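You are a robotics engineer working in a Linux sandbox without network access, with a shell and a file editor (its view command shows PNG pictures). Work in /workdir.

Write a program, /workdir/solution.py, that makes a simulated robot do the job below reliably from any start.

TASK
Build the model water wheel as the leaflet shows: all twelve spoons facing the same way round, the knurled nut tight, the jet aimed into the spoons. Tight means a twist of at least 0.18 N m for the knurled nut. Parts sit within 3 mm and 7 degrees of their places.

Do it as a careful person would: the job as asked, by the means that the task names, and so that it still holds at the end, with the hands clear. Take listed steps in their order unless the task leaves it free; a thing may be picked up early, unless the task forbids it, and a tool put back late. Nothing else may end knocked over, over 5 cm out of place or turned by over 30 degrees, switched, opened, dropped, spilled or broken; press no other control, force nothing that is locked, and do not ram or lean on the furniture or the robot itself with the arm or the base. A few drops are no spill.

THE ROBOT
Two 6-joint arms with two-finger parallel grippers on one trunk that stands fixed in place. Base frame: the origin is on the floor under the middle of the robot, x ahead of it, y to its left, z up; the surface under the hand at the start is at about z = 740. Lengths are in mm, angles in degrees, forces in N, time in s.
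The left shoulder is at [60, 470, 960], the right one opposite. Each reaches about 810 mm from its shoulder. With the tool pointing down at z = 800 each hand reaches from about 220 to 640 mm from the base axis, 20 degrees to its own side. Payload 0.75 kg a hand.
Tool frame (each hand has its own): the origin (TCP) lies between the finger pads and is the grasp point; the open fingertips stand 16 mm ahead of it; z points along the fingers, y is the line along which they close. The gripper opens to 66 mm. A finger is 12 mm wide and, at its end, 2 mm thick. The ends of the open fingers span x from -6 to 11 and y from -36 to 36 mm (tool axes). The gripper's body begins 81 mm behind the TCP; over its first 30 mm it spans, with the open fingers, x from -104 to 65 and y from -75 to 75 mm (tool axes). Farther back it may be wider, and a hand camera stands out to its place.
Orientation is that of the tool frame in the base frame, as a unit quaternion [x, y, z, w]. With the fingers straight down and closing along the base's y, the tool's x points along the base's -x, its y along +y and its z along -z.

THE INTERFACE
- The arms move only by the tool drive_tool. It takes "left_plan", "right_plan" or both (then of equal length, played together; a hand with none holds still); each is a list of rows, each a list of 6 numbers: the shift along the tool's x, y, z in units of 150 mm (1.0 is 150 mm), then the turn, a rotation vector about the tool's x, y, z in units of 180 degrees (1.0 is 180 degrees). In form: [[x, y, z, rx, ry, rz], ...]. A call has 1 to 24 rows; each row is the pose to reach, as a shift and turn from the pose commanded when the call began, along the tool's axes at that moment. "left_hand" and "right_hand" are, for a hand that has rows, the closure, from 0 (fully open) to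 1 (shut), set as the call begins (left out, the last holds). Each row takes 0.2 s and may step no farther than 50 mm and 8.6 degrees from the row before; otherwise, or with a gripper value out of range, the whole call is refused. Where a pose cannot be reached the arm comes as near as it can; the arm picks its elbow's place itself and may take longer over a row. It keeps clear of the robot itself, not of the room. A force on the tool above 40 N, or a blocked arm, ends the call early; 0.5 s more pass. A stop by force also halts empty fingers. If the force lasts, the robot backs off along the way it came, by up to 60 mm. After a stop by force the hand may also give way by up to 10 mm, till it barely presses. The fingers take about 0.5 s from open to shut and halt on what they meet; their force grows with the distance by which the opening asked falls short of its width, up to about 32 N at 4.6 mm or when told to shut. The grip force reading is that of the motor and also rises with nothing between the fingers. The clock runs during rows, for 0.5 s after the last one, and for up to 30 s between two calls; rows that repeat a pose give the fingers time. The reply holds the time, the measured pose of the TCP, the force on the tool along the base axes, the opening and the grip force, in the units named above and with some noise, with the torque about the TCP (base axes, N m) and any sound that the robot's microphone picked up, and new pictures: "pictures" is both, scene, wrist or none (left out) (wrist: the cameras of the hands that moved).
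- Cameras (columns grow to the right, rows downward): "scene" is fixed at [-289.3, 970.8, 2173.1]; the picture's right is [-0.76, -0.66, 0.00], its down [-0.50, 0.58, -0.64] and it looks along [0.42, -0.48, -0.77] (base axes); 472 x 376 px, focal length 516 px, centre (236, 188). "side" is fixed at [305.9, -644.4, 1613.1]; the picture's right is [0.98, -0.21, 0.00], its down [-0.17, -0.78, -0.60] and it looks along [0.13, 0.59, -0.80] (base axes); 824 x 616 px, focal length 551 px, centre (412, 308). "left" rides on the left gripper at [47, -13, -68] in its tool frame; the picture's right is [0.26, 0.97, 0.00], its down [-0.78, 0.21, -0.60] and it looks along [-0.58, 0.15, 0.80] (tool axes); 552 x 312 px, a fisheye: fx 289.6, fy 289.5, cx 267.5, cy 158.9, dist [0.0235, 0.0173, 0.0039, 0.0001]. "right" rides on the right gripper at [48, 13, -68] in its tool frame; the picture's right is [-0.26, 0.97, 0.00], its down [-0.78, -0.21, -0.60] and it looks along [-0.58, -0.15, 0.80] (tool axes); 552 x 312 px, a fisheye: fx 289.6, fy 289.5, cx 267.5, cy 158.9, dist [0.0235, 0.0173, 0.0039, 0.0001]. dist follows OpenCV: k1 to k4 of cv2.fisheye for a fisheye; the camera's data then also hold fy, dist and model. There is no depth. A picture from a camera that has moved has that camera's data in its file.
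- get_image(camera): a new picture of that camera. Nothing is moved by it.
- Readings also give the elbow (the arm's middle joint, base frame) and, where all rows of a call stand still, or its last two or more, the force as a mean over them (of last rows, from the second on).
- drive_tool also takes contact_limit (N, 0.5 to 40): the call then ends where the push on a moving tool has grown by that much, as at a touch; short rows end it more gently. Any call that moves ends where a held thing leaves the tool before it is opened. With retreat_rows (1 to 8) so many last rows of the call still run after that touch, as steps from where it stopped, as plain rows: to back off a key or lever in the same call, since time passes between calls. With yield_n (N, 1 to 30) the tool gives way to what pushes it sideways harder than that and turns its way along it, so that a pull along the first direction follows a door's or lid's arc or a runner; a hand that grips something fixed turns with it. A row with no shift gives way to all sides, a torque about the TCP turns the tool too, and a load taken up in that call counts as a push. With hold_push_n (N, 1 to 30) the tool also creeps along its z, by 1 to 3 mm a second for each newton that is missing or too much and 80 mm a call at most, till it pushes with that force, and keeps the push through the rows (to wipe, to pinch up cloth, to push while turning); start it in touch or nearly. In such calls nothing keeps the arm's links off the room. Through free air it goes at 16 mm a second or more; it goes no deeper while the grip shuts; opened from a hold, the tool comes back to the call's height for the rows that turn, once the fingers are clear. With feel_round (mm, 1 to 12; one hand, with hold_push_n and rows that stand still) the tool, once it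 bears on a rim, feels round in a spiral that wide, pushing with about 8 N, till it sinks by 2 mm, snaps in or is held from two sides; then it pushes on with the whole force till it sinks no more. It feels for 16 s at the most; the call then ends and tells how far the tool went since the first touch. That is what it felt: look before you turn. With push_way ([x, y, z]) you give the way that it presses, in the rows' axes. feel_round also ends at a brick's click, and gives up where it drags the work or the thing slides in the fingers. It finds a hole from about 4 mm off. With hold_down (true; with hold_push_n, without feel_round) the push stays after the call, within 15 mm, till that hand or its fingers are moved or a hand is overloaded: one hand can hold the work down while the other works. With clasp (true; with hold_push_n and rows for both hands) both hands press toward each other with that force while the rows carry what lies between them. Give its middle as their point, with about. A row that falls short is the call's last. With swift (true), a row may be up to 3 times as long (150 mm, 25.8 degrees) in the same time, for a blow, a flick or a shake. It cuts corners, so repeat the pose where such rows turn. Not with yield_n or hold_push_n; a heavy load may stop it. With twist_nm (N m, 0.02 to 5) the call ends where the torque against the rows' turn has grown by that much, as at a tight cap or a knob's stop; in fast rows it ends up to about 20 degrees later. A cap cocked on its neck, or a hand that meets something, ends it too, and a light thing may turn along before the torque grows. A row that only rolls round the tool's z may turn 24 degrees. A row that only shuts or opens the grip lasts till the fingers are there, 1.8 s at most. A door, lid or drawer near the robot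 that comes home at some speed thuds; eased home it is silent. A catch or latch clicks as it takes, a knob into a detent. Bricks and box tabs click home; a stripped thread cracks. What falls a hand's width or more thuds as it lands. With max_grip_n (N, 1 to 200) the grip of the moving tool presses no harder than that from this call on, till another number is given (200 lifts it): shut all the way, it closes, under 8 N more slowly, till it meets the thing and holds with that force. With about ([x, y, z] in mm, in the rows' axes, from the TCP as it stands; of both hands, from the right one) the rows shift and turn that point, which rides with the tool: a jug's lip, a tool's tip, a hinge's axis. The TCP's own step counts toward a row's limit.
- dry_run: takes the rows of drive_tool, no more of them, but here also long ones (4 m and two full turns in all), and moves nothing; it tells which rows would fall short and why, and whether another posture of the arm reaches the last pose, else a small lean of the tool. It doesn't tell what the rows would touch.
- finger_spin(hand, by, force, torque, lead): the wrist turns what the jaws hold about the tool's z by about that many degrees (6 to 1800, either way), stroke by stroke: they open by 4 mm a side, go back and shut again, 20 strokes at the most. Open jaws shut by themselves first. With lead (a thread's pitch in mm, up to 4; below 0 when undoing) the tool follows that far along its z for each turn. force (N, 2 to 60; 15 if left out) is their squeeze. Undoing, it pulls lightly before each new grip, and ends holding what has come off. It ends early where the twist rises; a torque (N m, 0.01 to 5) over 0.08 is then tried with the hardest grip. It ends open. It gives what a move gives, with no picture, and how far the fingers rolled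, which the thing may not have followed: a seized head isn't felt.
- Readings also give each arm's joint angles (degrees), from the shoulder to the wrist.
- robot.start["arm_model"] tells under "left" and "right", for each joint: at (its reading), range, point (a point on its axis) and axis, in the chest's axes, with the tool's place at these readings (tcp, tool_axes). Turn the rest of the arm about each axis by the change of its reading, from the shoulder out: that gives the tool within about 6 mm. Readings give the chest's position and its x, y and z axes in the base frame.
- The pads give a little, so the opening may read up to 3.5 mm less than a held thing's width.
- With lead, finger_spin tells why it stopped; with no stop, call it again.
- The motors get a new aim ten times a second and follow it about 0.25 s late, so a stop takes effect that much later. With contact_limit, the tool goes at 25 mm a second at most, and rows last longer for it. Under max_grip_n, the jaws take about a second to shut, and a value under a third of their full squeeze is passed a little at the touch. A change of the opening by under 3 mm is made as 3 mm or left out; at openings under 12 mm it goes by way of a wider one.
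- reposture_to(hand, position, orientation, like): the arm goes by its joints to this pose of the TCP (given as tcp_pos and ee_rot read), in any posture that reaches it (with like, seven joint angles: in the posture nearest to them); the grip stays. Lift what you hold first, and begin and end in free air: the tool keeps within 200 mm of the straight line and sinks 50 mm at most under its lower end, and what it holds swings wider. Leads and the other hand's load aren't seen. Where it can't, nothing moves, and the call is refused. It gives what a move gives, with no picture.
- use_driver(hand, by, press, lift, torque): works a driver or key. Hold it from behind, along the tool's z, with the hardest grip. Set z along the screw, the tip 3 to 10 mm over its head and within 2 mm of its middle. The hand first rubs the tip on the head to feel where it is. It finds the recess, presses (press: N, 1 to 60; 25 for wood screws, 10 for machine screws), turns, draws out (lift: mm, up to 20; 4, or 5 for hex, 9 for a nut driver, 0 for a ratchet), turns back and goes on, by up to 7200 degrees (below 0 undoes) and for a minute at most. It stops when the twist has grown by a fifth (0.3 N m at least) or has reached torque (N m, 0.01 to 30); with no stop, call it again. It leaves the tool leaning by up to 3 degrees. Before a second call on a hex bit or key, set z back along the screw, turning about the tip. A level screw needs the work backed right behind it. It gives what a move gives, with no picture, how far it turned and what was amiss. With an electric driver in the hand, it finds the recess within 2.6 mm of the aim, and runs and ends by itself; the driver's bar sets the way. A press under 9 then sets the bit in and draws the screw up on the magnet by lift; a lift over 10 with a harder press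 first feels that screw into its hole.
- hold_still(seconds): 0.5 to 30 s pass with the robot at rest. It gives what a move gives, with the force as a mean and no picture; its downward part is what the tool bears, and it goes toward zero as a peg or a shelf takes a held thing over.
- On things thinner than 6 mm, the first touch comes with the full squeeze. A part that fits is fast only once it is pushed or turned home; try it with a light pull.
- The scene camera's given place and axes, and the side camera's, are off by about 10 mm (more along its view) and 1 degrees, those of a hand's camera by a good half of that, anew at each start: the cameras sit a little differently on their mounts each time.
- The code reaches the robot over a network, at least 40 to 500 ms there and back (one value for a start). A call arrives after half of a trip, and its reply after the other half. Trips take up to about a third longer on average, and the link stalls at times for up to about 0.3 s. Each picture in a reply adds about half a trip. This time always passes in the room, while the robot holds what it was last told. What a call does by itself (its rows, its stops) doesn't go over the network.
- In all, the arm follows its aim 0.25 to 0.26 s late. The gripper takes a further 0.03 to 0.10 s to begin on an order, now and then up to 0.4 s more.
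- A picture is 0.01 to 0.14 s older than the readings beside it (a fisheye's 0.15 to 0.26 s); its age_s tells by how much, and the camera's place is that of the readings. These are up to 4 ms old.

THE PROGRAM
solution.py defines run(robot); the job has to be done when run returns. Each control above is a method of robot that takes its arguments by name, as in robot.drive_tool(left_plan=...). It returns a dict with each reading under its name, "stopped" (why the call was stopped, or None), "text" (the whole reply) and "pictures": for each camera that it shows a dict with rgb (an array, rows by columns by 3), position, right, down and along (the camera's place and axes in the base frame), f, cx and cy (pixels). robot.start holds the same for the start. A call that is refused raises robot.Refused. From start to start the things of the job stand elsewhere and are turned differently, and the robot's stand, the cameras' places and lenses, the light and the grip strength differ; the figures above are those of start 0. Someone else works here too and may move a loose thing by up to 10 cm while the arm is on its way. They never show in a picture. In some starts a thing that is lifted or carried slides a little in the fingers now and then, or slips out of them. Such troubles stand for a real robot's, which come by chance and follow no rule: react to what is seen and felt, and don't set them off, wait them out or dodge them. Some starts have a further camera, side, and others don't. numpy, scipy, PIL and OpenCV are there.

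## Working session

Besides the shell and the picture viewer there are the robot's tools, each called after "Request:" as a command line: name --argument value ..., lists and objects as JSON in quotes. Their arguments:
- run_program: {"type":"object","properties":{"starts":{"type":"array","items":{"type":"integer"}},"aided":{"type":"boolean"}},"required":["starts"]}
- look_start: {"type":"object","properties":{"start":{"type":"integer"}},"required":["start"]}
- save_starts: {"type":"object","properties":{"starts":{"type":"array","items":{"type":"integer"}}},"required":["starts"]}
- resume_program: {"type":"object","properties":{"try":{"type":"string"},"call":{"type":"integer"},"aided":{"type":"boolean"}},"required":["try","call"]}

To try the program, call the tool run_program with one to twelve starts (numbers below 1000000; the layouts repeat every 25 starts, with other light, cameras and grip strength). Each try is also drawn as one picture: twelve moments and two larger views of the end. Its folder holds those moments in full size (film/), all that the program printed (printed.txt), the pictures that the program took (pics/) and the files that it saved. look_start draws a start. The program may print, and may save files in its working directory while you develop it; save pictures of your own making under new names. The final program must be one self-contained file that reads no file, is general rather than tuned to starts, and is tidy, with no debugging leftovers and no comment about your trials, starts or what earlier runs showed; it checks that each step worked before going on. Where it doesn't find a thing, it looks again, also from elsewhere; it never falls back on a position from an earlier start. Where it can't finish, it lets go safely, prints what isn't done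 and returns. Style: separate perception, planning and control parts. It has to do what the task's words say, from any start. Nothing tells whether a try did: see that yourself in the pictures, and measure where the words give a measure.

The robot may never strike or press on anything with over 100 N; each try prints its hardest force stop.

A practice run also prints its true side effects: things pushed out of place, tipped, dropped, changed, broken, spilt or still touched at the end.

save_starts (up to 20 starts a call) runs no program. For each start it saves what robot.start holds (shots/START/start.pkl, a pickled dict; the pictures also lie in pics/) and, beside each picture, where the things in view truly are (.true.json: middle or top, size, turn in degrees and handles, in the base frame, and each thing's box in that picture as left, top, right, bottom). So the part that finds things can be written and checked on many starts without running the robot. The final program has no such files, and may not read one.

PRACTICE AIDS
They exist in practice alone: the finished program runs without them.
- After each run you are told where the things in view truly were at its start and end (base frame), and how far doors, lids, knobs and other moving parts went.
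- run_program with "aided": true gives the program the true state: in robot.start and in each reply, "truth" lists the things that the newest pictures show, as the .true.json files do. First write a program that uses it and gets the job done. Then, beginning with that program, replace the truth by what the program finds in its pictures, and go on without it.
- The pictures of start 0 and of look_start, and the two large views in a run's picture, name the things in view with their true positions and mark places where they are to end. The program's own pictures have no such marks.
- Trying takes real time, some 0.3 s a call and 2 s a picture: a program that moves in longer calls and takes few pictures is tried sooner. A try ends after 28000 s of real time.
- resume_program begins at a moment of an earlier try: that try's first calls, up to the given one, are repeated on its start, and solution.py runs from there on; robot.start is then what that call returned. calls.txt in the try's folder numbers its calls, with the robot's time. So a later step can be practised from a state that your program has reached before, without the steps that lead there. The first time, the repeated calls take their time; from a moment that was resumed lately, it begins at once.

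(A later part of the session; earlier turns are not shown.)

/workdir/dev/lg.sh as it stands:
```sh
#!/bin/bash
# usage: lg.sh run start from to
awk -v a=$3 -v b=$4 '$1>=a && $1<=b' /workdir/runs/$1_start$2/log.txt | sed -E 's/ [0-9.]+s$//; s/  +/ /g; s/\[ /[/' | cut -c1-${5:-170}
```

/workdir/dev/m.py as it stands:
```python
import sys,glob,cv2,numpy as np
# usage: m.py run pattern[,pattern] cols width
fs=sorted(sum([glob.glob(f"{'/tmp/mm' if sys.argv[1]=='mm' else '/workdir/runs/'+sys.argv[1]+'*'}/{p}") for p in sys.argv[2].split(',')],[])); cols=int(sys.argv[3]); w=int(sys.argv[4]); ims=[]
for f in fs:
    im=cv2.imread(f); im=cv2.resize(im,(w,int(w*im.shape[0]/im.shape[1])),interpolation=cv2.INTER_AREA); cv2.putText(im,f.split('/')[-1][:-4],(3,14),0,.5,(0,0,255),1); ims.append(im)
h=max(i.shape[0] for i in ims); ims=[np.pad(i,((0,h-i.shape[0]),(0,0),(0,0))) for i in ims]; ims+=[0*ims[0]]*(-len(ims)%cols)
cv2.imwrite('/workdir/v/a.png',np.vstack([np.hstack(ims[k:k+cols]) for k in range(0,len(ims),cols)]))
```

```bash
cd /workdir; for s in 27 29 31 34 35 37 38 39 40 42 43 44; do echo "== $s"; grep -E "TROUBLE|CENSUS|FAILED|END|SOUND|^[0-9]+ !" runs/024_start$s/log.txt | sed -E 's/  +/ /g' | cut -c1-130 | head -14; done
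```

```text
== 27
291 CENSUS XXXX.XXX.... XXXX.XXX.... [-0. -0. 1. 1. 0.3 1. 1. 1. -0. -0. -0. -0. ]
733 END cpu 114s wall 3741s mem 341MB
== 29
45 TROUBLE the stand is not where it was
150 TROUBLE the spoon is not where it was
158 TROUBLE the spoon is not where it was
165 TROUBLE the spoon is not where it was
178 TROUBLE the spoon is not where it was
190 TROUBLE the spoon is not where it was
197 TROUBLE the spoon is not where it was
207 TROUBLE the spoon is not where it was
219 TROUBLE the spoon is not where it was
225 TROUBLE the hub is not where it was
239 TROUBLE the spoon is not where it was
244 TROUBLE the hub is not where it was
255 TROUBLE the hub is not where it was
268 TROUBLE the spoon is not where it was
== 31
65 TROUBLE the right hand did not get hold
76 TROUBLE the washer is not where it was
288 CENSUS ..XXXX.X.... ...XXXX.X... [-0. -0.6 -1. 1. 1. 1. 1. -1. 1. -1. -1. -0.7]
855 END cpu 123s wall 3937s mem 338MB
== 34
113 TROUBLE the left arm was stopped: stopped in row 11 (left hand): the held thing left the tool; the commanded pose is now the m
178 TROUBLE the spoon is not where it was
234 CENSUS ..XX.XX..... ...XX.XX.... [-1. -0.5 -0.3 1. 1. -1. 1. 1. -1. -1. -1. -1. ]
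266 TROUBLE the left arm was stopped: stopped in row 8 (left hand): the held thing left the tool; the commanded pose is now the me
296 TROUBLE something is in the way of the left hand
303 TROUBLE the spoon is not where it was
320 TROUBLE the spoon lies otherwise than it seemed
327 TROUBLE the spoon lies otherwise than it seemed
334 TROUBLE the spoon lies otherwise than it seemed
339 TROUBLE the spoon lies otherwise than it seemed
346 TROUBLE the spoon lies otherwise than it seemed
351 TROUBLE the spoon lies otherwise than it seemed
356 TROUBLE the spoon lies otherwise than it seemed
381 TROUBLE something is in the way of the left hand
== 35
484 CENSUS .XXXXXXXXXX. XXXXXXXXXX.. [ 1. 1. 1. 1. 0.1 1. 0.6 1. 1. 1. -1. -1. ]
835 END cpu 123s wall 4106s mem 326MB
== 37
238 TROUBLE the left arm was stopped: stopped in row 7 (left hand): the held thing left the tool; the commanded pose is now the me
335 CENSUS ..XXXXXX.XX. ...XXXXXX.XX [-1. -1. -1. 1. 1. 1. 1. 1. 1. -1. 0.8 1. ]
462 SOUND thud
462 TROUBLE the left arm was stopped: stopped in row 14 (left hand): the held thing left the tool; the commanded pose is now the m
478 TROUBLE the left arm was stopped: stopped in row 7 (left hand): the held thing left the tool; the commanded pose is now the me
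831 END cpu 136s wall 3910s mem 336MB
== 38
404 CENSUS X.X.XXXXXXXX .X.XXXXXXXXX [-1. 1. -1. 1. 1. 1. 1. 0.4 0.9 1. 1. 1. ]
460 CENSUS XX.XXXXXXXXX XXX.XXXXXXXX [ 1. 1. 0.5 -1. 1. 1. 0.3 1. 1. 1. 1. 1. ]
490 TROUBLE the left hand did not get hold
518 TROUBLE the spoon is not where it was
768 TROUBLE the nut is not tight on the cover
836 TROUBLE the pulley does not go into its place
848 TROUBLE the pulley does not go into its place
860 TROUBLE the pulley does not go into its place
872 TROUBLE the pulley does not go into its place
884 TROUBLE the pulley does not go into its place
967 END cpu 182s wall 5005s mem 338MB
== 39
53 TROUBLE the washer is not where it was
461 TROUBLE the spoon is not where it was
818 END cpu 130s wall 3952s mem 331MB
== 40
223 CENSUS ...XXXX..... ....XXXX.... [-1. -1. -0.7 -0.5 1. 1. 1. 1. -1. -1. -1. -1. ]
388 CENSUS .X..XXXXXXXX X.X..XXXXXXX [ 1. -1. 1. -1. -1. 1. 1. 0.8 0.6 1. 1. 1. ]
810 END cpu 129s wall 4153s mem 329MB
== 42
214 TROUBLE the spoon is not where it was
344 TROUBLE the hub is not where it was
590 TROUBLE the left hand did not get hold
595 TROUBLE the spoon is not where it was
899 END cpu 172s wall 4263s mem 355MB
== 43
86 TROUBLE the right arm was stopped: stopped in row 1 (right hand): the held thing left the tool; the commanded pose is now the m
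489 CENSUS XXX.XXXXXXXX XX.XXXXXXXXX [ 1. 1. -1. 1. 1. 1. 1. 1. 1. 1. 0.3 0. ]
553 TROUBLE the right arm was stopped: stopped in row 9 (right hand): the held thing left the tool; the commanded pose is now the 
798 END cpu 132s wall 3660s mem 336MB
== 44
320 TROUBLE the spoon is not where it was
497 TROUBLE the left hand did not get hold
511 TROUBLE the left arm was stopped: stopped in row 4 (left hand): the held thing left the tool; the commanded pose is now the me
571 TROUBLE the left hand did not get hold
576 TROUBLE the spoon is not where it was
588 TROUBLE the left arm was stopped: stopped in row 3 (left hand): the held thing left the tool; the commanded pose is now the me
608 TROUBLE the hands cannot get at the spoon
619 TROUBLE the hands cannot get at the spoon
630 TROUBLE the hands cannot get at the spoon
641 TROUBLE the hands cannot get at the spoon
652 TROUBLE the hands cannot get at the spoon
663 TROUBLE the hands cannot get at the spoon
674 TROUBLE the hands cannot get at the spoon
685 TROUBLE the hands cannot get at the spoon
```

```bash
cd /workdir; for s in 27 29 31 34 35 37 38 39 40 42 43 44; do echo -n "$s: "; grep -E "lower.*F" runs/024_start$s/log.txt | sed -E 's/  +/ /g' | cut -c1-200; done; dev/lg.sh 024 38 700 800 200
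```

```text
27: 729 lower 0.2,-0.9,17.3 -0.2,-0.0,14.9 -0.3,0.3,9.4 -0.1,0.3,2.7 -0.3,0.4,-0.3 -0.5,0.8,-0.3 F-1 -0.8,1.0,-1.2 F12 -0.2,0.6,-0.9 F2
29: 627 lower 0.3,-0.8,19.9 0.1,1.0,16.1 0.7,0.6,9.8 0.7,0.3,4.5 0.1,0.7,0.6 -0.4,0.5,0.0 F7 -0.8,0.6,-0.3 F16 0.1,0.1,0.2 F-1
31: 851 lower 0.1,-0.4,17.9 -0.9,-0.4,16.1 -1.9,-0.5,9.8 -1.7,-0.2,5.3 -1.4,0.0,0.4 -1.9,0.4,0.1 F7 -3.7,0.4,-0.3 F9 -2.1,-0.2,0.3 F-4
34: 898 lower -0.3,1.1,22.3 -0.4,-0.4,9.6 -0.0,-0.2,8.7 0.0,-0.4,7.8 o0.2,-0.2,1.8 0.1,-0.1,3.0 o0.1,0.0,1.6 0.4,0.1,1.5 F9 1.5,0.0,0.1 F18 1.0,-0.2,0.5 F-2
35: 831 lower 1.4,-0.1,19.7 0.5,0.5,14.8 0.6,0.4,8.8 0.7,0.6,3.8 -0.1,0.6,2.6 o-0.0,0.7,2.6 o-0.3,0.7,2.5 o-0.6,0.6,2.3 -0.8,0.8,2.2 F8 -0.7,1.2,2.0 F18 -0.6,0.8,2.3 F-0
37: 824 lower 0.3,-0.8,18.8 -0.6,-0.3,13.9 0.5,0.3,11.1 0.4,0.3,4.9 0.6,0.3,2.2 o0.5,0.2,2.1 o0.5,0.2,2.1 o0.8,0.2,1.9 0.8,0.4,1.8 F12 2.6,0.6,-0.9 F21 2.1,0.1,-0.8 F-3
38: 964 lower -0.7,-0.6,19.5 0.7,-0.3,14.5 0.9,-0.2,7.8 0.9,-0.3,2.6 1.0,0.5,1.2 1.3,1.1,1.1 F9 1.9,1.3,0.7 F13 1.5,0.7,1.0 F2
39: 814 lower 0.6,0.3,13.2 0.6,0.4,12.3 0.4,0.4,8.8 0.3,0.4,1.9 -0.0,0.4,-0.0 -0.8,0.6,-0.5 F4 -1.5,0.7,-0.8 F6 -0.6,0.1,-0.6 F-2
40: 806 lower 0.4,-0.4,15.5 0.5,-0.7,10.6 0.5,-0.2,8.3 0.3,-0.8,2.6 -0.3,-0.1,1.8 o-0.2,-0.2,4.7 o-0.4,-0.2,2.1 o-0.4,0.4,1.9 -0.6,0.6,1.9 F1 -0.8,0.9,1.7 F13 -0.5,0.5,1.9 F-1
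42: 895 lower 0.8,1.3,16.2 0.1,0.7,13.7 0.3,0.5,9.2 0.4,0.4,4.7 -0.2,1.1,0.1 -1.0,1.3,0.0 F5 -1.4,1.3,-0.0 F7 -1.1,1.1,0.2 F1
43: 794 lower -0.2,-0.0,19.7 0.5,0.1,16.3 0.6,0.2,7.0 0.4,0.3,3.5 0.0,0.4,0.6 -0.1,0.4,0.3 F0 -1.7,0.6,-0.1 F13 -1.4,0.4,-0.0 F4
44: 950 lower -0.2,-0.4,19.2 0.1,-0.6,15.8 -0.9,0.7,15.9 o-0.1,-0.4,5.8 0.1,-0.4,3.5 -0.5,0.1,0.8 -0.7,0.6,0.5 F8 -1.0,1.2,-0.1 F13 -0.9,0.8,0.6 F-1
707 check_nut nut l 1 m 0.96 [0.1 0. 0. 0.1 -0.1 0. ] 
707 nut gap 3.86 twists 6 1 7 -6 -1 -3 13 -7 16 -21 1 -13
708 shut l gap 46.00 of 44.80
717 check_nut nut l 1 m 0.94 [0. -0.1 0.1 -0. -0.1 -0. ] 
717 nut gap 3.33 twists 11 -0 -2 -11 -1 -10 4 3 -9 7 -18 5
718 shut l gap 46.50 of 44.80
727 check_nut nut l 1 m 0.93 [-0.1 0. 0.2 -0.1 -0.1 0. ] 
727 nut gap 2.87 twists -9 -6 -6 -6 1 -5 9 -6 18 -1 9 2
728 shut l gap 46.50 of 44.80
737 check_nut nut l 1 m 0.89 [0. -0. 0. -0. -0.1 0. ] 
737 nut gap 2.24 twists 3 4 6 -1 -1 -4 8 2 -2 1 14 -17
738 shut l gap 46.50 of 44.80
747 check_nut nut l 1 m 0.94 [0.1 0. -0.1 -0. -0.2 0. ] 
747 nut gap 1.46 twists -8 -7 7 5 -1 0 -2 -4 10 -0 -9 4
748 shut l gap 46.60 of 44.80
757 check_nut nut l 1 m 0.89 [0. -0. 0.1 0. -0.1 0. ] 
757 nut gap 0.88 twists -1 -6 2 -0 -2 4 -10 1 5 4 -17 2
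758 shut l gap 46.50 of 44.80
766 check_nut nut l 1 m 0.77 [0.2 -0.2 3. -0.1 -0.1 -0. ] 
766 nut gap 3.84 twists 7 -15 6 -8 2 -7 21 -17 1 16 42 -32
768 TROUBLE the nut is not tight on the cover
775 base hub r 2 m 0.87 [-0.6 -0.5 -2.9 -0.4 -0.6 -1.9] 
779 reach [-0.6 -0.2 -0.2 -0. -0.1 0.2]
780 shut r gap 5.40 of 6.10
784 base hub l 2 m 0.87 [-0.1 1.5 2.3 0. 0.7 0.5] 
789 reach [-0.7 0.2 0.3 0.1 0.1 -0.1]
790 shut l gap 43.60 of 44.80
797 check_nut nut l 1 m 0.83 [0. -0.3 -1. 0. 0. 0. ] 
797 nut gap 2.31 twists 27 -24 -3 14 29 -15 3 -6 3 6
798 shut l gap 44.20 of 44.80
```

```bash
cd /workdir; dev/lg.sh 024 38 798 915 220; ls runs/024_start38 | grep -E "^o0(7[5-9]|8)" | tr '\n' ' '
```

```text
798 shut l gap 44.20 of 44.80
805 check_nut nut l 1 m 0.84 [0.1 0. 0.2 0.1 0. 0. ] 
805 nut gap 2.04 twists 24 -24 -2 8 18 -19 34 -13 16 3
806 shut l gap 44.50 of 44.80
809 check_nut nut l 1 m 0.90 [-0.1 -0. -0.3 -0. 0. 0. ] 
809 nut gap 1.78 twists 30 -36
811 STEP 20 fit the pulley
811 way from_table 3.7 R:w54l30
811 chose pulley [659.7 -394.3 756.1]
816 base hub r 2 m 0.88 [1.1 -0.9 -1.5 -0. -0.2 -3.7] 
816 square square r 2 m 1.03 [0. 0.2 0. 0. -0. 0. ] 
816 square square r 2 m 0.74 [-0. 0.2 0. -0. -0. 0.1] 
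816 square square r 2 m 0.77 [-0.3 0.2 -0. -0. -0. -0. ] 
818 loose pulley r 2 m 1.00 [-0.1 0. -0.3 1.9 1.9 0.4] 
818 way from_table 3.8 R:w54l45
822 loose pulley r 3 m 0.95 [-0.4 0.2 -0.8 -0.1 -0.4 -1.9] 
826 reach [-1.2 0.3 -0.5 0.2 -0.3 -0.4]
827 shut r gap 51.80 of 54
828 held pulley r 1 m 0.90 [-1.4 1.3 1.3 0.7 -0.7 0.6] gap 51.8
828 way from_hand 1.0 R:w54l46
829 held pulley r 1 m 1.02 [-2. -1. 1. 0.7 -0.3 0.9] gap 51.8
829 base hub r 3 m 0.88 [-0.2 0.1 0.2 -0. -0.2 0. ] 
830 held pulley r 1 m 0.77 [-2. -1. 1. 0.7 -0.4 0.5] gap 51.8
830 base hub r 4 m 0.88 [-0.1 -0. 0.2 0.2 -0.1 0. ] 
835 lower 0.2,-0.4,19.4 0.3,-1.4,18.8 o2.0,0.2,18.1 o2.1,0.1,17.9 o1.5,0.5,16.6
836 TROUBLE the pulley does not go into its place
838 held pulley r 1 m 0.98 [-2.1 -1. 0.9 2.1 -0.5 0.9] gap 51.8
840 base hub r 2 m 0.88 [-0.4 0.8 -1.5 0. 0.2 -0.2] 
840 square square r 2 m 0.79 [0. 0.2 0. -0. -0. -0. ] 
840 square square r 2 m 0.41 [0.2 0.2 0. 0. -0. -0. ] 
840 square square r 2 m 0.40 [0.4 -0.3 0. 0. 0. 0.1] 
840 way from_hand 1.1 R:w54l47
841 held pulley r 1 m 0.99 [-2.1 -1. 0.9 1.9 -0.3 0.7] gap 51.8
841 base hub r 3 m 0.88 [-0.3 -0.1 -0. 0. -0. -0. ] 
842 held pulley r 1 m 0.78 [-2.1 -1. 1. 1.9 -0.3 0.6] gap 51.8
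842 base hub r 4 m 0.91 [-0.1 -0.1 0.5 0.1 0. 0. ] 
847 lower -0.2,-0.5,19.1 0.5,-2.1,18.9 o1.2,-2.6,19.0 o1.0,-0.3,18.0 o0.3,-3.6,18.9
848 TROUBLE the pulley does not go into its place
850 held pulley r 1 m 0.95 [-2. -0.9 0.8 2.9 0.1 0.4] gap 51.8
852 base hub r 2 m 0.84 [0.7 1.1 -0.3 -0.1 0.2 -0.2] 
852 square square r 2 m 0.71 [-0.5 0.1 -0. 0. -0. -0.1] 
852 square square r 2 m 0.42 [0.2 -0.1 -0. 0. -0. 0. ] 
852 square square r 2 m 0.33 [-0.1 0. -0. 0. -0. 0. ] 
852 way from_hand 1.2 R:w54l48
853 held pulley r 1 m 0.99 [-2.1 -1. 1.1 3. -0.2 0.7] gap 51.8
853 base hub r 3 m 0.77 [-0.4 -0.6 -0.3 -0.1 -0.2 -0. ] 
854 held pulley r 1 m 0.99 [-2.1 -1. 1.1 2.8 0.1 0.8] gap 51.8
854 base hub r 4 m 0.82 [-0.7 -0.5 0.4 0.3 -0.1 0.1] 
859 lower -0.2,-1.0,21.6 -0.2,-2.0,19.4 o0.7,-1.1,18.9 o-0.6,-3.0,19.2 o-0.3,-2.5,19.0
860 TROUBLE the pulley does not go into its place
862 held pulley r 1 m 0.99 [-2.1 -1. 1.2 4. 0.3 0.6] gap 51.8
864 base hub r 2 m 0.86 [0.8 0.3 -0.7 -0.3 0. -0.2] 
864 square square r 2 m 0.75 [0.4 0.2 0. 0. 0. 0. ] 
864 square square r 2 m 0.43 [-0. -0.4 -0. 0. 0. 0. ] 
864 square square r 2 m 0.38 [0. -0.2 0. 0. -0. 0. ] 
864 way from_hand 1.3 R:w54l49
865 held pulley r 1 m 1.00 [-2.1 -1. 1.1 3.5 -0. 0.9] gap 51.8
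865 base hub r 3 m 0.87 [-0.2 -0.5 0.1 0.1 0. 0. ] 
866 held pulley r 1 m 0.98 [-2.1 -0.9 1.2 3.7 0.1 0.5] gap 51.8
866 base hub r 4 m 0.88 [-0.2 0.1 0.3 0. -0.1 0.1] 
871 lower -1.2,-0.9,19.9 -0.9,-1.3,19.5 o0.3,-2.2,20.2 o-0.1,-2.5,19.5 o-0.0,-2.7,19.5
872 TROUBLE the pulley does not go into its place
874 held pulley r 1 m 0.99 [-2. -0.9 1. 4.2 0.3 0.3] gap 51.8
876 base hub r 2 m 0.81 [0.5 0.5 0.6 -0.1 0.4 -0.2] 
876 square square r 2 m 0.69 [-0.1 -0.5 -0. -0. 0. 0.1] 
876 square square r 2 m 0.45 [0.3 0.5 0. -0. -0. -0.1] 
876 square square r 2 m 0.34 [0.2 -0.1 0. -0. 0. -0. ] 
876 way from_hand 1.3 R:w54l49
877 held pulley r 1 m 0.99 [-2.1 -0.9 1.1 5.1 0.3 0.5] gap 51.8
877 base hub r 3 m 0.82 [-0.6 -0.3 -0.1 0. -0.2 -0.1] 
878 held pulley r 1 m 1.00 [-2. -0.9 1. 5. 0.4 0.8] gap 51.8
878 base hub r 4 m 0.85 [-0.2 -0.2 0.2 0.2 -0.1 0.1] 
883 lower 0.3,-1.1,19.0 0.1,-1.9,19.1 o0.5,0.2,17.3 o-0.9,-1.8,18.9 o0.1,-2.6,18.5
884 TROUBLE the pulley does not go into its place
884 put_down
899 way from_table 2.8 R:w54l30
899 chose pulley [423.6 -382.8 761.9]
903 base hub r 2 m 0.89 [1.4 -0.6 -0. -0.4 0.2 -0.2] 
903 square square r 2 m 1.03 [0.2 0. 0. -0. -0. 0.2] 
903 square square r 2 m 0.75 [0. 0.1 0. -0. -0. -0.1] 
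903 square square r 2 m 0.76 [-0.2 -0. -0. 0. -0. -0. ] 
905 loose pulley r 2 m 1.05 [1.5 1.2 -2.6 -5.8 2. -1.4] 
905 way from_table 3.3 R:w54l30
907 loose pulley r 3 m 1.03 [-0.2 0.1 -0.2 -0.5 0.2 -0.5] 
910 reach [0. -0.2 0.3 0.1 0. -0.1]
911 shut r gap 51.90 of 54
912 held pulley r 1 m 0.89 [-0.3 -0.4 -0.1 -2.3 -0.1 0.9] gap 51.9
912 way from_hand 0.9 R:w54l32
914 held pulley r 1 m 0.99 [0.3 0.1 0.1 0.7 -0.6 -0. ] gap 51.9
914 base hub r 3 m 0.88 [-0.2 0.3 0.3 0. -0.2 0.1] 
915 held pulley r 1 m 0.89 [0.2 -0. 0.2 -0.3 -0.3 0.5] gap 51.9
915 base hub r 4 m 0.90 [-0.1 0.1 0.2 0. -0.1 0.1] 
o0757_check_nut_nut.jpg o0766_check_nut_nut.jpg o0775_base_hub.jpg o0784_base_hub.jpg o0797_check_nut_nut.jpg o0805_check_nut_nut.jpg o0809_check_nut_nut.jpg o0816_base_hub.jpg o0816_square_square.jpg o0818_loose_pulley.jpg o0822_loose_pulley.jpg o0828_held_pulley.jpg o0829_base_hub.jpg o0829_held_pulley.jpg o0830_base_hub.jpg o0830_held_pulley.jpg o0838_held_pulley.jpg o0840_base_hub.jpg o0840_square_square.jpg o0841_base_hub.jpg o0841_held_pulley.jpg o0842_base_hub.jpg o0842_held_pulley.jpg o0850_held_pulley.jpg o0852_base_hub.jpg o0852_square_square.jpg o0853_base_hub.jpg o0853_held_pulley.jpg o0854_base_hub.jpg o0854_held_pulley.jpg o0862_held_pulley.jpg o0864_base_hub.jpg o0864_square_square.jpg o0865_base_hub.jpg o0865_held_pulley.jpg o0866_base_hub.jpg o0866_held_pulley.jpg o0874_held_pulley.jpg o0876_base_hub.jpg o0876_square_square.jpg o0877_base_hub.jpg o0877_held_pulley.jpg o0878_base_hub.jpg o0878_held_pulley.jpg 
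```

```bash
cd /workdir; export OMP_NUM_THREADS=1 OPENBLAS_NUM_THREADS=1; python3 dev/m.py 024_start38 "o0757*,o0766*,o0809*,o0829_held*,o0830_held*,o0842_held*,o0840_square*,o0915_held*" 2 760
```

```text
(no output)
```

View /workdir/v/a.png

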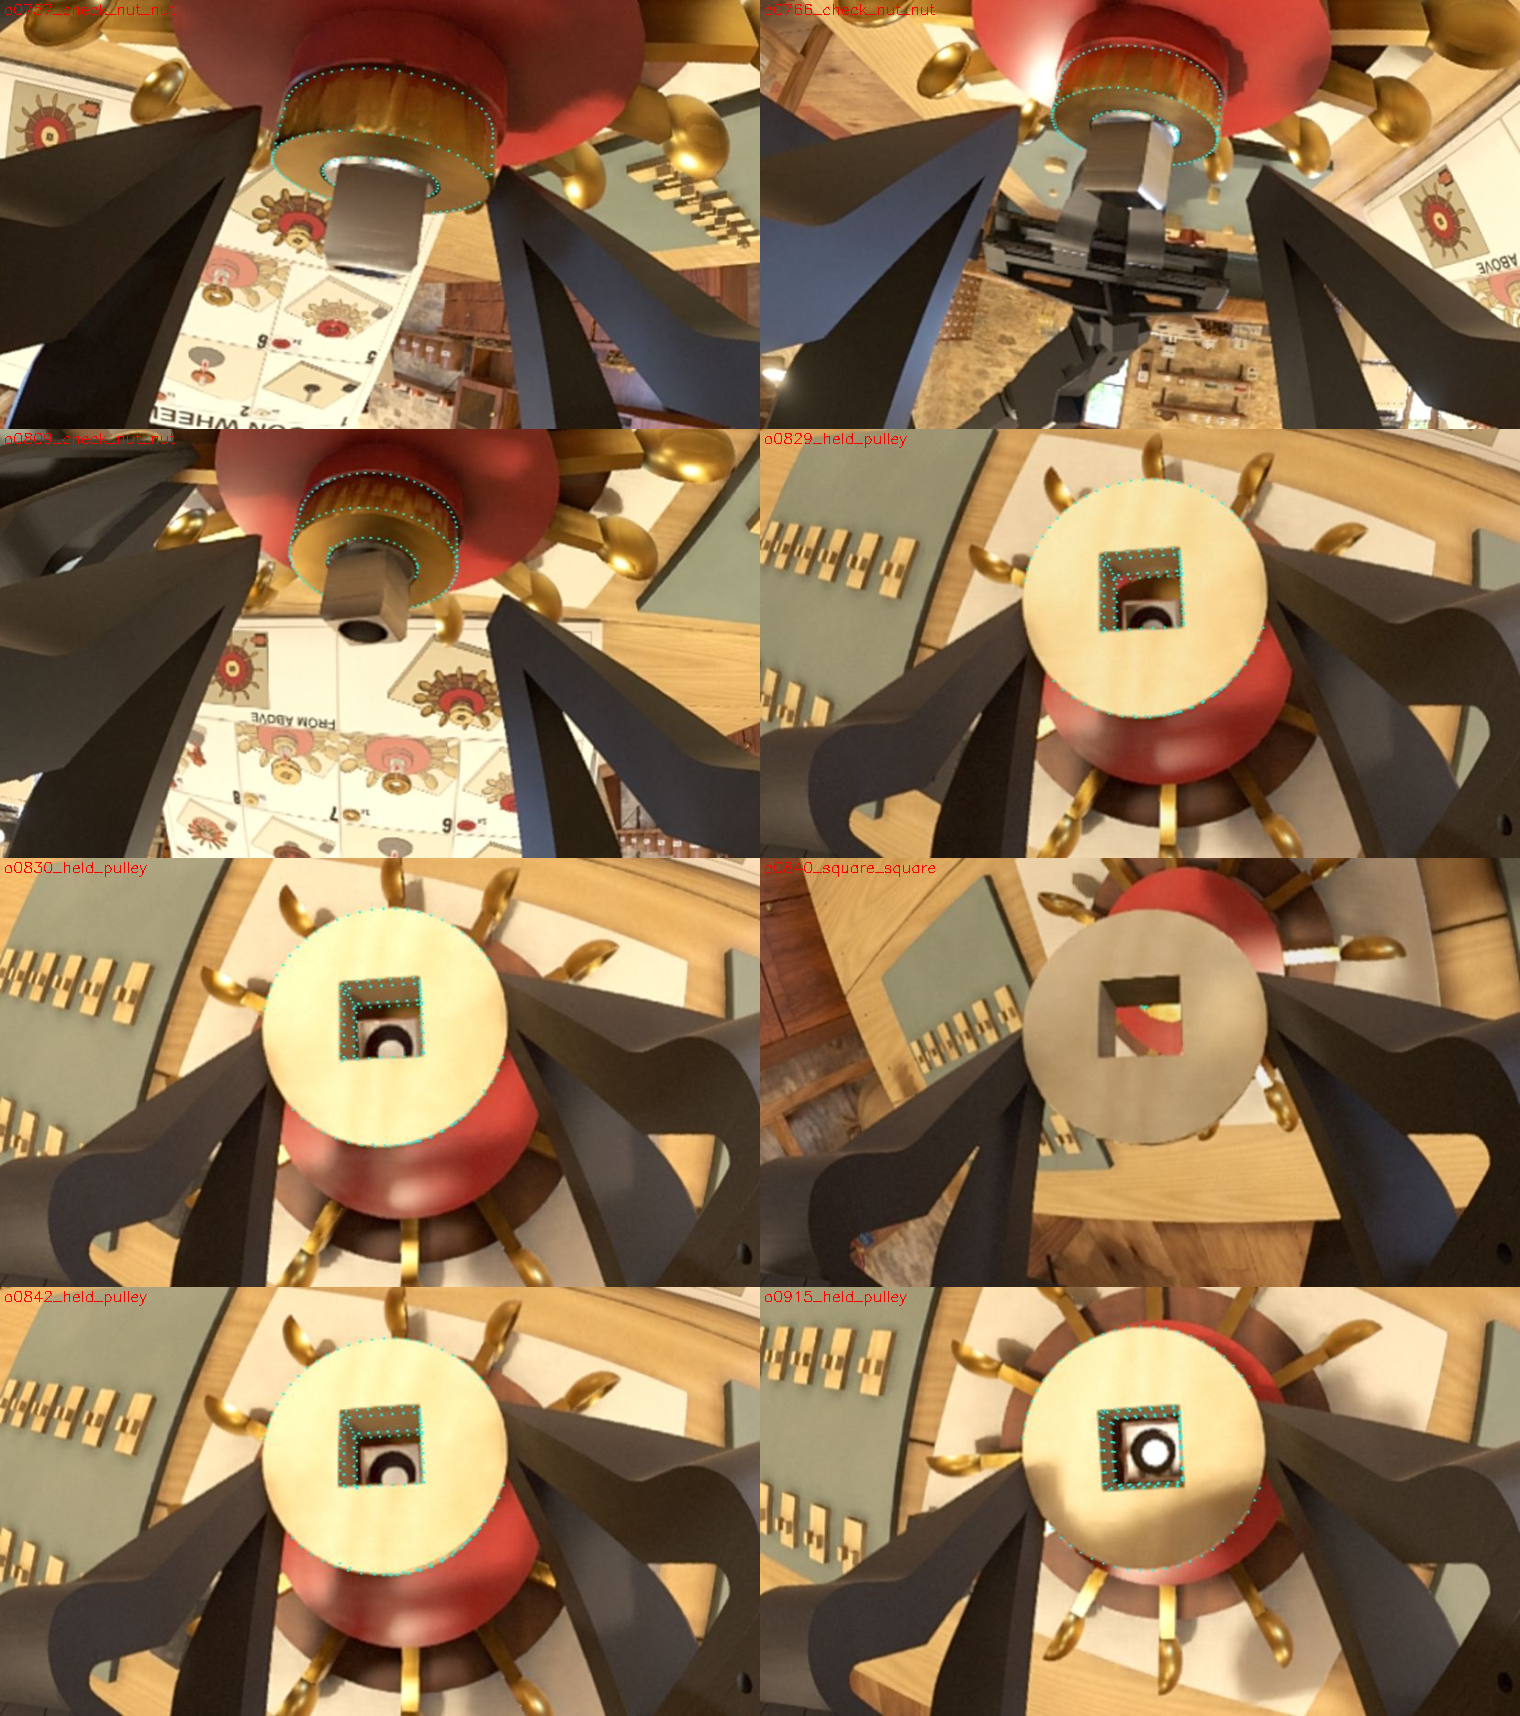

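```bash
cd /workdir; grep -h "does not go into" runs/02[34]_start*/log.txt | sed 's/^[0-9]* //' | sort | uniq -c; for d in runs/02[34]_start*; do echo -n "$(basename $d): "; awk '/fit the pulley/{f=1} /fit the nozzle/{f=0} f&&/lower|from_hand/' $d/log.txt | head -2 | sed -E 's/^[0-9]+ +//; s/way from_hand//; s/ +/ /g; s/[0-9.]+s$//' | tr '\n' ' ' | cut -c1-170; echo; done; grep -l "out of reach" runs/02[34]_start*/calls.txt; head -c 600 runs/024_start34/calls.txt
```

```text
      2 TROUBLE the nozzle does not go into its place
     18 TROUBLE the pulley does not go into its place
     31 TROUBLE the spoon does not go into its place
023_start0:  0.8 R:w54l45  lower -0.4,-0.2,18.7 -0.2,-0.0,12.2 -0.3,0.0,4.3 0.6,0.1,-0.8 

023_start1:  2.3 R:w54l14  lower 0.3,0.7,17.3 -0.3,0.4,12.2 -0.3,0.0,7.0 0.0,0.0,-1.3 

023_start11:  2.4 R:w54l29  lower -0.1,0.7,15.2 -0.6,0.8,12.1 -0.1,0.3,3.7 -0.2,-0.2,-1.2 

023_start16:  0.7 R:w54l0  lower -0.6,0.3,18.6 -0.0,-0.4,11.7 0.1,0.1,3.8 0.2,-0.2,-0.3 

023_start20:  0.7 R:w54l30  lower 0.4,0.3,19.4 -0.7,0.5,12.3 -0.7,0.4,6.2 -0.7,0.9,0.6 

023_start22:  0.4 R:w54l30  lower -0.3,0.5,19.8 -0.1,0.5,11.9 -0.1,0.5,4.3 0.0,0.3,-0.5 

023_start3:  0.4 R:w54l28  lower -0.9,-0.3,19.7 0.1,-0.5,12.2 0.1,-0.4,5.2 -0.1,-0.4,-1.3 

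023_start5:  0.7 R:w54l15  lower -0.2,0.4,17.0 -0.6,0.2,11.2 -0.2,0.1,4.6 0.8,-0.8,0.3 

023_start7:  0.4 R:w54l16  lower 0.1,-0.5,18.7 -0.9,0.5,13.6 -0.7,0.5,6.2 -0.4,0.3,-0.5 

023_start8:  0.5 R:w54l16  lower 1.5,-0.3,18.8 -0.6,0.1,12.4 -0.7,0.3,6.6 -0.4,0.1,-0.3 

024_start27:  0.4 R:w54l29  lower -0.8,-0.0,18.5 0.1,-0.4,15.5 o0.1,-0.5,12.6 0.2,-0.1,5.7 0.0,-0.4,-0.6 

024_start29:  0.4 R:w54l16  lower 0.5,0.2,19.2 0.1,-0.3,11.5 -0.1,-0.3,6.2 0.1,-0.4,4.2 o0.1,-0.7,4.3 o0.1,-0.6,4.5 o0.2,-0.6,4.1 

024_start31:  1.1 R:w54l31  lower -0.2,-0.3,16.8 0.1,0.0,13.3 -0.1,-0.1,6.0 0.6,-0.4,0.2 

024_start34:  0.6 R:w54l31  lower -0.9,-0.7,20.1 -0.1,-0.1,12.8 0.1,0.3,5.5 0.3,-0.3,-0.9 

024_start35:  0.4 R:w54l29  lower -0.7,-0.9,19.6 0.4,-0.5,16.6 o-0.0,0.3,12.4 -0.7,-0.1,5.1 -0.3,0.1,-0.2 

024_start37:  0.7 R:w54l16  lower 1.1,1.0,16.8 -0.5,-0.2,11.8 -0.2,-0.1,5.7 0.0,-0.9,-1.7 

024_start38:  1.0 R:w54l46  lower 0.2,-0.4,19.4 0.3,-1.4,18.8 o2.0,0.2,18.1 o2.1,0.1,17.9 o1.5,0.5,16.6 

024_start39:  0.5 R:w54l29  lower -0.1,-1.4,22.4 -0.6,-2.4,17.9 o0.6,0.4,11.0 -0.2,0.1,5.9 -0.3,-0.1,0.2 

024_start40:  0.4 R:w54l30  lower 0.5,-0.2,18.8 -0.1,0.6,13.5 -1.3,1.0,6.3 0.3,-0.6,1.5 

024_start42:  1.8 R:w54l15  lower -0.2,0.1,16.5 -0.1,-0.2,13.2 -0.0,0.0,8.4 o0.2,-0.3,2.8 -0.3,-0.4,-1.1 

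024_start43:  0.7 R:w54l30  lower 0.1,0.0,18.4 0.4,-0.6,13.7 0.1,-0.4,5.6 0.2,-0.6,2.6 o-0.3,-0.5,1.2 

024_start44:  1.2 R:w54l16  lower 0.7,1.1,17.7 -0.3,0.3,11.9 0.5,0.2,6.0 0.4,-0.2,-0.1 

1 0.9 s reposture_to
2 5.0 s drive_tool
3 6.2 s reposture_to
4 9.9 s drive_tool
5 13.3 s drive_tool
6 16.3 s drive_tool
7 19.1 s drive_tool
8 22.6 s drive_tool
9 26.0 s drive_tool
10 29.2 s drive_tool
11 33.0 s drive_tool
12 37.6 s drive_tool
13 40.8 s drive_tool
14 44.0 s drive_tool
15 47.1 s drive_tool
16 51.7 s drive_tool
17 54.5 s drive_tool
18 57.9 s drive_tool
19 61.5 s drive_tool
20 65.4 s drive_tool
21 70.6 s drive_tool
22 75.4 s drive_tool
23 79.7 s drive_tool
24 84.3 s drive_tool
25 87.3 s drive_tool
26 90.4 s drive_tool
27 93.2 s drive_tool
28 96.6 s drive_tool
29 100.2 s drive_tool
```

```bash
cd /workdir; cat src/40_view.py
```

```text
# ----------------------------------------------------------------------------------------------------------------
# Perception: pictures, and models laid over them
# ----------------------------------------------------------------------------------------------------------------

FAINT = 0.025
Trace = namedtuple('Trace', 'ids points across pixels steps')
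Match = namedtuple('Match', 'slopes offsets weights')


class Calibration:
    """How an arm and its camera truly lie, given what is read.

    The errors are those of the six joints, a step of the shoulder, and a step of the camera on its mount. wood is
    the table's colour as this camera sees it.
    """

    SD = np.r_[0.8, 0.8, 0.8, 3, 2.5, 3, 4, 4, 4, 0.4, 0.4, 0.05, 5, 5, 5, 0.6, 0.6, 0.6]
    GIVE = np.array([0, 0, -0.04, -0.2, -0.28, 0])

    def __init__(self, side, mount):
        self.side, self.mount, self.errors = side, mount, np.zeros(18)
        self.wood = np.zeros(3, np.float32)

    @property
    def base(self):
        return turn_about(SHOULDERS[self.side], nudge(self.errors[6:12]))

    @property
    def eye(self):
        """The camera's pose in the tool's frame."""
        return self.mount @ nudge(self.errors[12:])

    def frames(self, joints):
        bent = joints + self.errors[:6] + self.GIVE * weight_torques(self.side, joints)
        return self.base @ joint_frames(self.side, bent)

    def tool(self, joints):
        return self.frames(joints)[-1]

    def rough_joints(self, poses):
        """The readings at which the tool is at these poses, without the give of the wrist."""
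        return solve_joints(self.side, inverse(self.base) @ np.asarray(poses)) - self.errors[:6]

    def joints(self, pose):
        rough = self.rough_joints(pose)
        return rough - self.GIVE * weight_torques(self.side, rough)

    def slopes(self, joints):
        """The step of the camera (in the base frame) for each of the errors."""
        frames = self.frames(joints)
        turns = [adjoint(frame)[:, 3 + axis] for frame, axis in zip(frames, JOINT_AXES)]
        return np.c_[np.transpose(turns), adjoint(shift(SHOULDERS[self.side])), adjoint(frames[-1] @ self.eye)]


class View:
    """A picture of a hand's camera. free marks where its own fingers are not; blinds are things held before it."""

    def __init__(self, picture, calibration, joints, gap):
        self.rgb = np.ascontiguousarray(picture['rgb'][..., :3])
        self.focal = np.array([picture['f'], picture['fy']])
        self.middle = np.array([picture['cx'], picture['cy']])
        self.lens = np.array(picture['dist'])
        self.calibration, self.joints, self.gap = calibration, joints, gap
        self.tensors, self.blinds = {}, []
        self.locate()

    @property
    def place(self):
        return self.pose[:3, 3]

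    def locate(self, margin=3):
        self.tool = self.calibration.tool(self.joints)
        self.pose = self.tool @ self.calibration.eye
        self.free = np.ones(self.rgb.shape[:2], np.uint8)
        for pose in finger_poses(self.gap):
            for slab in np.round(self.pixels(apply(self.tool @ pose, FINGER_SLABS))).astype(np.int32):
                cv2.fillConvexPoly(self.free, cv2.convexHull(slab), 0)
        self.free = cv2.erode(self.free, np.ones((2 * margin + 1,) * 2), borderValue=0)

    def bend(self, angle):
        square, k = angle * angle, self.lens
        return 1 + square * (k[0] + square * (k[1] + square * (k[2] + square * k[3])))

    def pixels(self, points):
        local = (points - self.place) @ self.pose[:3, :3]
        radius = np.hypot(local[..., 0], local[..., 1]) + 1e-9
        angle = np.arctan2(radius, local[..., 2])
        return self.middle + self.focal * local[..., :2] * (angle * self.bend(angle) / radius)[..., None]

    def shows(self, pixels):
        return sample(self.free, pixels, cv2.INTER_NEAREST) > 0

    def colours(self, rgb):
        """Brightness, red over green and green over blue, as logarithms, and less those of the table's wood."""
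        mix = np.array([[0.35, 0.45, 0.2], [1.6, -1.6, 0], [0, 0.8, -0.8]], np.float32)
        return cv2.transform(np.log(rgb.astype(np.float32) + 18), mix) - self.calibration.wood

    def tensor(self, blur):
        """How sharply the picture changes, and in which way (as a doubled angle)."""
        if blur not in self.tensors:
            smooth = cv2.GaussianBlur(self.colours(self.rgb), (0, 0), blur)
            gx, gy = (cv2.Sobel(smooth, -1, a, 1 - a, scale=np.hypot(blur, 1) / 8) for a in (1, 0))
            total = np.ones((1, 3), np.float32)
            self.tensors[blur] = cv2.merge([cv2.transform(gx * gx - gy * gy, total), cv2.transform(2 * gx * gy, total)])
        return self.tensors[blur]


def sample(image, pixels, how=cv2.INTER_LINEAR):
    """The image's values at any array of pixels; zero outside."""
    flat = pixels.reshape(-1, 2).astype(np.float32)
    padded = np.zeros((len(flat) // 512 + 1, 512, 2), np.float32)
    padded.reshape(-1, 2)[:len(flat)] = flat
    values = cv2.remap(image, padded, None, how).reshape((-1,) + image.shape[2:])
    return values[:len(flat)].reshape(pixels.shape[:-1] + image.shape[2:])


def in_line(view, a, b):
    """Whether two things may overlap in a view."""
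    ways = [thing.centre - view.place for thing in (a, b)]
    sizes = [np.arcsin(min(1.0, thing.shape.radius / np.linalg.norm(way))) for thing, way in zip((a, b), ways)]
    return angle_between(*ways) < np.degrees(sum(sizes))


def unhidden(view, thing, points, others):
    """Which points of a thing are not behind one of the others."""
    seen = np.ones(len(points), bool)
    for other in (*others, *view.blinds):
        if other is not thing and seen.any() and in_line(view, thing, other):
            back = inverse(other.pose)
            seen[seen] = ~other.shape.hides(apply(back, points[seen] + 1.5 * UP), apply(back, view.place))
    return seen


def trace_edges(view, thing, others=(), most=None):
    """Where the edges of a thing should show in a view. A step is one pixel across the edge."""
    ids, across = thing.shape.edges(apply(inverse(thing.pose), view.place), most)
    points = apply(thing.pose, thing.shape.points[ids])
    pixels = view.pixels(points)
    seen = view.shows(pixels)
    seen[seen] = unhidden(view, thing, points[seen], others)
    points, pixels, across = points[seen], pixels[seen], across[seen] @ thing.pose[:3, :3].T
    reach = np.linalg.norm(points - view.place, axis=1, keepdims=True) / view.focal[0]
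    return Trace(ids[seen], points, across / reach, pixels, view.pixels(points + across * reach) - pixels)


def edge_strength(view, pixels, steps, blur):
    way = unit(steps)
    tensor = sample(view.tensor(blur), pixels)
    along = tensor[..., 0] * (way[..., 0] ** 2 - way[..., 1] ** 2) + tensor[..., 1] * 2 * way[..., 0] * way[..., 1]
    return np.sqrt(np.maximum(2 * along - np.hypot(tensor[..., 0], tensor[..., 1]), 0))


def edge_scores(views, thing, moves):
    """How well a thing's edges lie on those of the views, roughly, after each of some small moves."""
    scores = np.zeros(len(moves))
    for view in views:
        trace = trace_edges(view, thing, most=200)
        for part in np.array_split(np.arange(len(moves)), len(moves) // 1000 + 1):
            pixels = view.pixels(apply_each(moves[part], trace.points))
            strength = edge_strength(view, pixels, trace.steps, 2.0) * view.shows(pixels)
            scores[part] += (strength / (strength + 0.05)).sum(1)
    return scores


def match_edges(view, trace, spread):
    """For each traced point, the three best edges of the picture nearby; spread (pixels) is how far off it may be."""
    blur = 0.8 if spread < 2.5 else 2.0
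    stride = max(0.5, blur / 2)
    count = np.ceil((2.5 * spread + 1) / stride) + 1
    offsets = np.arange(-count, count + 1) * stride
    pixels = trace.pixels[:, None] + trace.steps[:, None] * offsets[:, None]
    strength = edge_strength(view, pixels, trace.steps[:, None], blur)
    left, here, right = strength[:, :-2], strength[:, 1:-1], strength[:, 2:]
    peaks = here * ((here > left) & (here >= right) & view.shows(pixels[:, 1:-1]))
    best = np.argsort(-peaks, axis=1)[:, :3]
    left, here, right, peaks = (np.take_along_axis(a, best, 1) for a in (left, here, right, peaks))
    fine = np.clip(0.5 * (right - left) / np.maximum(2 * here - left - right, 1e-6), -0.5, 0.5)
    slopes = np.c_[trace.across, np.radians(cross(trace.points, trace.across))]
    return Match(slopes, offsets[best + 1] + fine * stride, peaks ** 2 / (peaks ** 2 + FAINT ** 2))


def best_step(blocks, sd, gone, spread):
    """The change of some unknowns that lays traced points on their edges.

    A block is a match, the unknowns that bear on it, and the step in the base frame that each of them causes.
    """
    step = np.zeros(len(gone))
    blocks = [(match, columns, match.slopes @ steps) for match, columns, steps in blocks]
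    for narrowing in (1.0, 0.85, 0.7, 0.6):
        matrix, pull = np.diag(1 / np.square(sd)), -gone / np.square(sd)
        for match, columns, slopes in blocks:
            misses = (match.offsets - (slopes @ step[columns])[:, None]) / (spread * narrowing)
            likely = match.weights * np.exp(-0.5 * misses ** 2)
            share = slopes.T / ((likely.sum(1) + 0.25) * (4 + spread ** 2))
            matrix[np.ix_(columns, columns)] += (share * likely.sum(1)) @ slopes
            pull[columns] += share @ (likely * match.offsets).sum(1)
        step = np.linalg.solve(matrix, pull)
    return step


def trace_all(views, thing, others, most):
    """The traces of a thing and of its riders, each with its view."""
    pieces = thing.pieces()
    others = [other for other in others if other is not thing] + pieces
    traces = [(view, trace_edges(view, piece, others, most)) for view in views for piece in pieces]
    return [(view, trace) for view, trace in traces if len(trace.ids)]


def align(views, thing, sd, spreads, others=(), pivot=None, most=300):
    """A copy of the thing, moved till its edges lie on those of the pictures. Each spread is one round.

    sd says how far it may be off, as a step along the axes of the pivot (by default upright, at the thing's centre).
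    """
    pivot = shift(thing.centre) if pivot is None else pivot
    others = [other for other in others if other is not thing]
    found, gone = thing.at(thing.pose), np.zeros(6)
    for spread in spreads:
        steps = adjoint(shift(apply(pivot, gone[:3]) - pivot[:3, 3]) @ pivot)
        blocks = [(match_edges(view, trace, spread), np.arange(6), steps)
                  for view, trace in trace_all(views, found, others, most)]
        gone = gone + best_step(blocks, sd, gone, spread)
        found.pose = pivot @ nudge(gone) @ inverse(pivot) @ thing.pose
    return found


def support(view, trace, slack=1.0):
    """For each traced point, how clearly (0 to 1) the picture has an edge there."""
    match = match_edges(view, trace, slack)
    return (match.weights * np.exp(-0.5 * (match.offsets / slack) ** 2)).max(1)
```

```bash
cd /workdir; dev/lg.sh 024 38 630 708 160 | grep -v "check_nut" | tail -32; for d in runs/02[34]_start*; do echo -n "$(basename $d): "; awk '/tighten the nut/{f=1} /fit the pulley/{f=0} f&&/shut . gap/{printf "%s ",$5} f&&/nut gap/{printf "(%s) ",$4}' $d/log.txt | sed -E 's/([0-9]\.[0-9])[0-9]/\1/g' | rev | cut -c1-150 | rev; echo; done
```

```text
637 reach [0. 1.7 -0.2 -0.1 0.1 -0.1]
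638 shut l gap 45.60 of 44.80
647 nut gap 9.96 twists 12 4 -6 -9 4 -9 -10 0 13 2 12 -1
648 shut l gap 46.50 of 44.80
657 nut gap 7.87 twists -5 -6 -8 -7 1 -11 10 -4 17 -4 -3 -3
658 shut l gap 46.40 of 44.80
667 nut gap 5.62 twists 1 4 -7 -5 5 -3 -5 -4 -14 5 -7 4
668 shut l gap 46.50 of 44.80
677 nut gap 5.58 twists -13 0 -4 -3 -3 -3 2 -10 -0 -1 14 1
678 shut l gap 46.50 of 44.80
687 nut gap 4.97 twists 7 -8 -6 -1 2 3 6 -6 -17 0 -14 6
688 shut l gap 46.60 of 44.80
697 nut gap 4.49 twists 15 -4 -3 -3 -3 -4 -11 2 15 2 -5 2
698 shut l gap 46.50 of 44.80
707 nut gap 3.86 twists 6 1 7 -6 -1 -3 13 -7 16 -21 1 -13
708 shut l gap 46.00 of 44.80
023_start0: 
023_start1: 
023_start11: 
023_start16: 
023_start20: 
023_start22: 
023_start3: 
023_start5: 
023_start7: 
023_start8: 
024_start27: 
024_start29: 
024_start31: 
024_start34: 
024_start35: 
024_start37: 
024_start38: 
024_start39: 
024_start40: 
024_start42: 
024_start43: 
024_start44: bash: rev: command not found
bash: rev: command not found
bash: rev: command not found
bash: rev: command not found
bash: rev: command not found
bash: rev: command not found
bash: rev: command not found
bash: rev: command not found
bash: rev: command not found
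bash: rev: command not found
bash: rev: command not found
bash: rev: command not found
bash: rev: command not found
bash: rev: command not found
bash: rev: command not found
bash: rev: command not found
bash: rev: command not found
bash: rev: command not found
bash: rev: command not found
bash: rev: command not found
bash: rev: command not found
bash: rev: command not found
bash: rev: command not found
bash: rev: command not found
bash: rev: command not found
bash: rev: command not found
bash: rev: command not found
bash: rev: command not found
bash: rev: command not found
bash: rev: command not found
bash: rev: command not found
bash: rev: command not found
bash: rev: command not found
bash: rev: command not found
bash: rev: command not found
bash: rev: command not found
bash: rev: command not found
bash: rev: command not found
bash: rev: command not found
bash: rev: command not found
bash: rev: command not found
bash: rev: command not found
bash: rev: command not found
bash: rev: command not found
```

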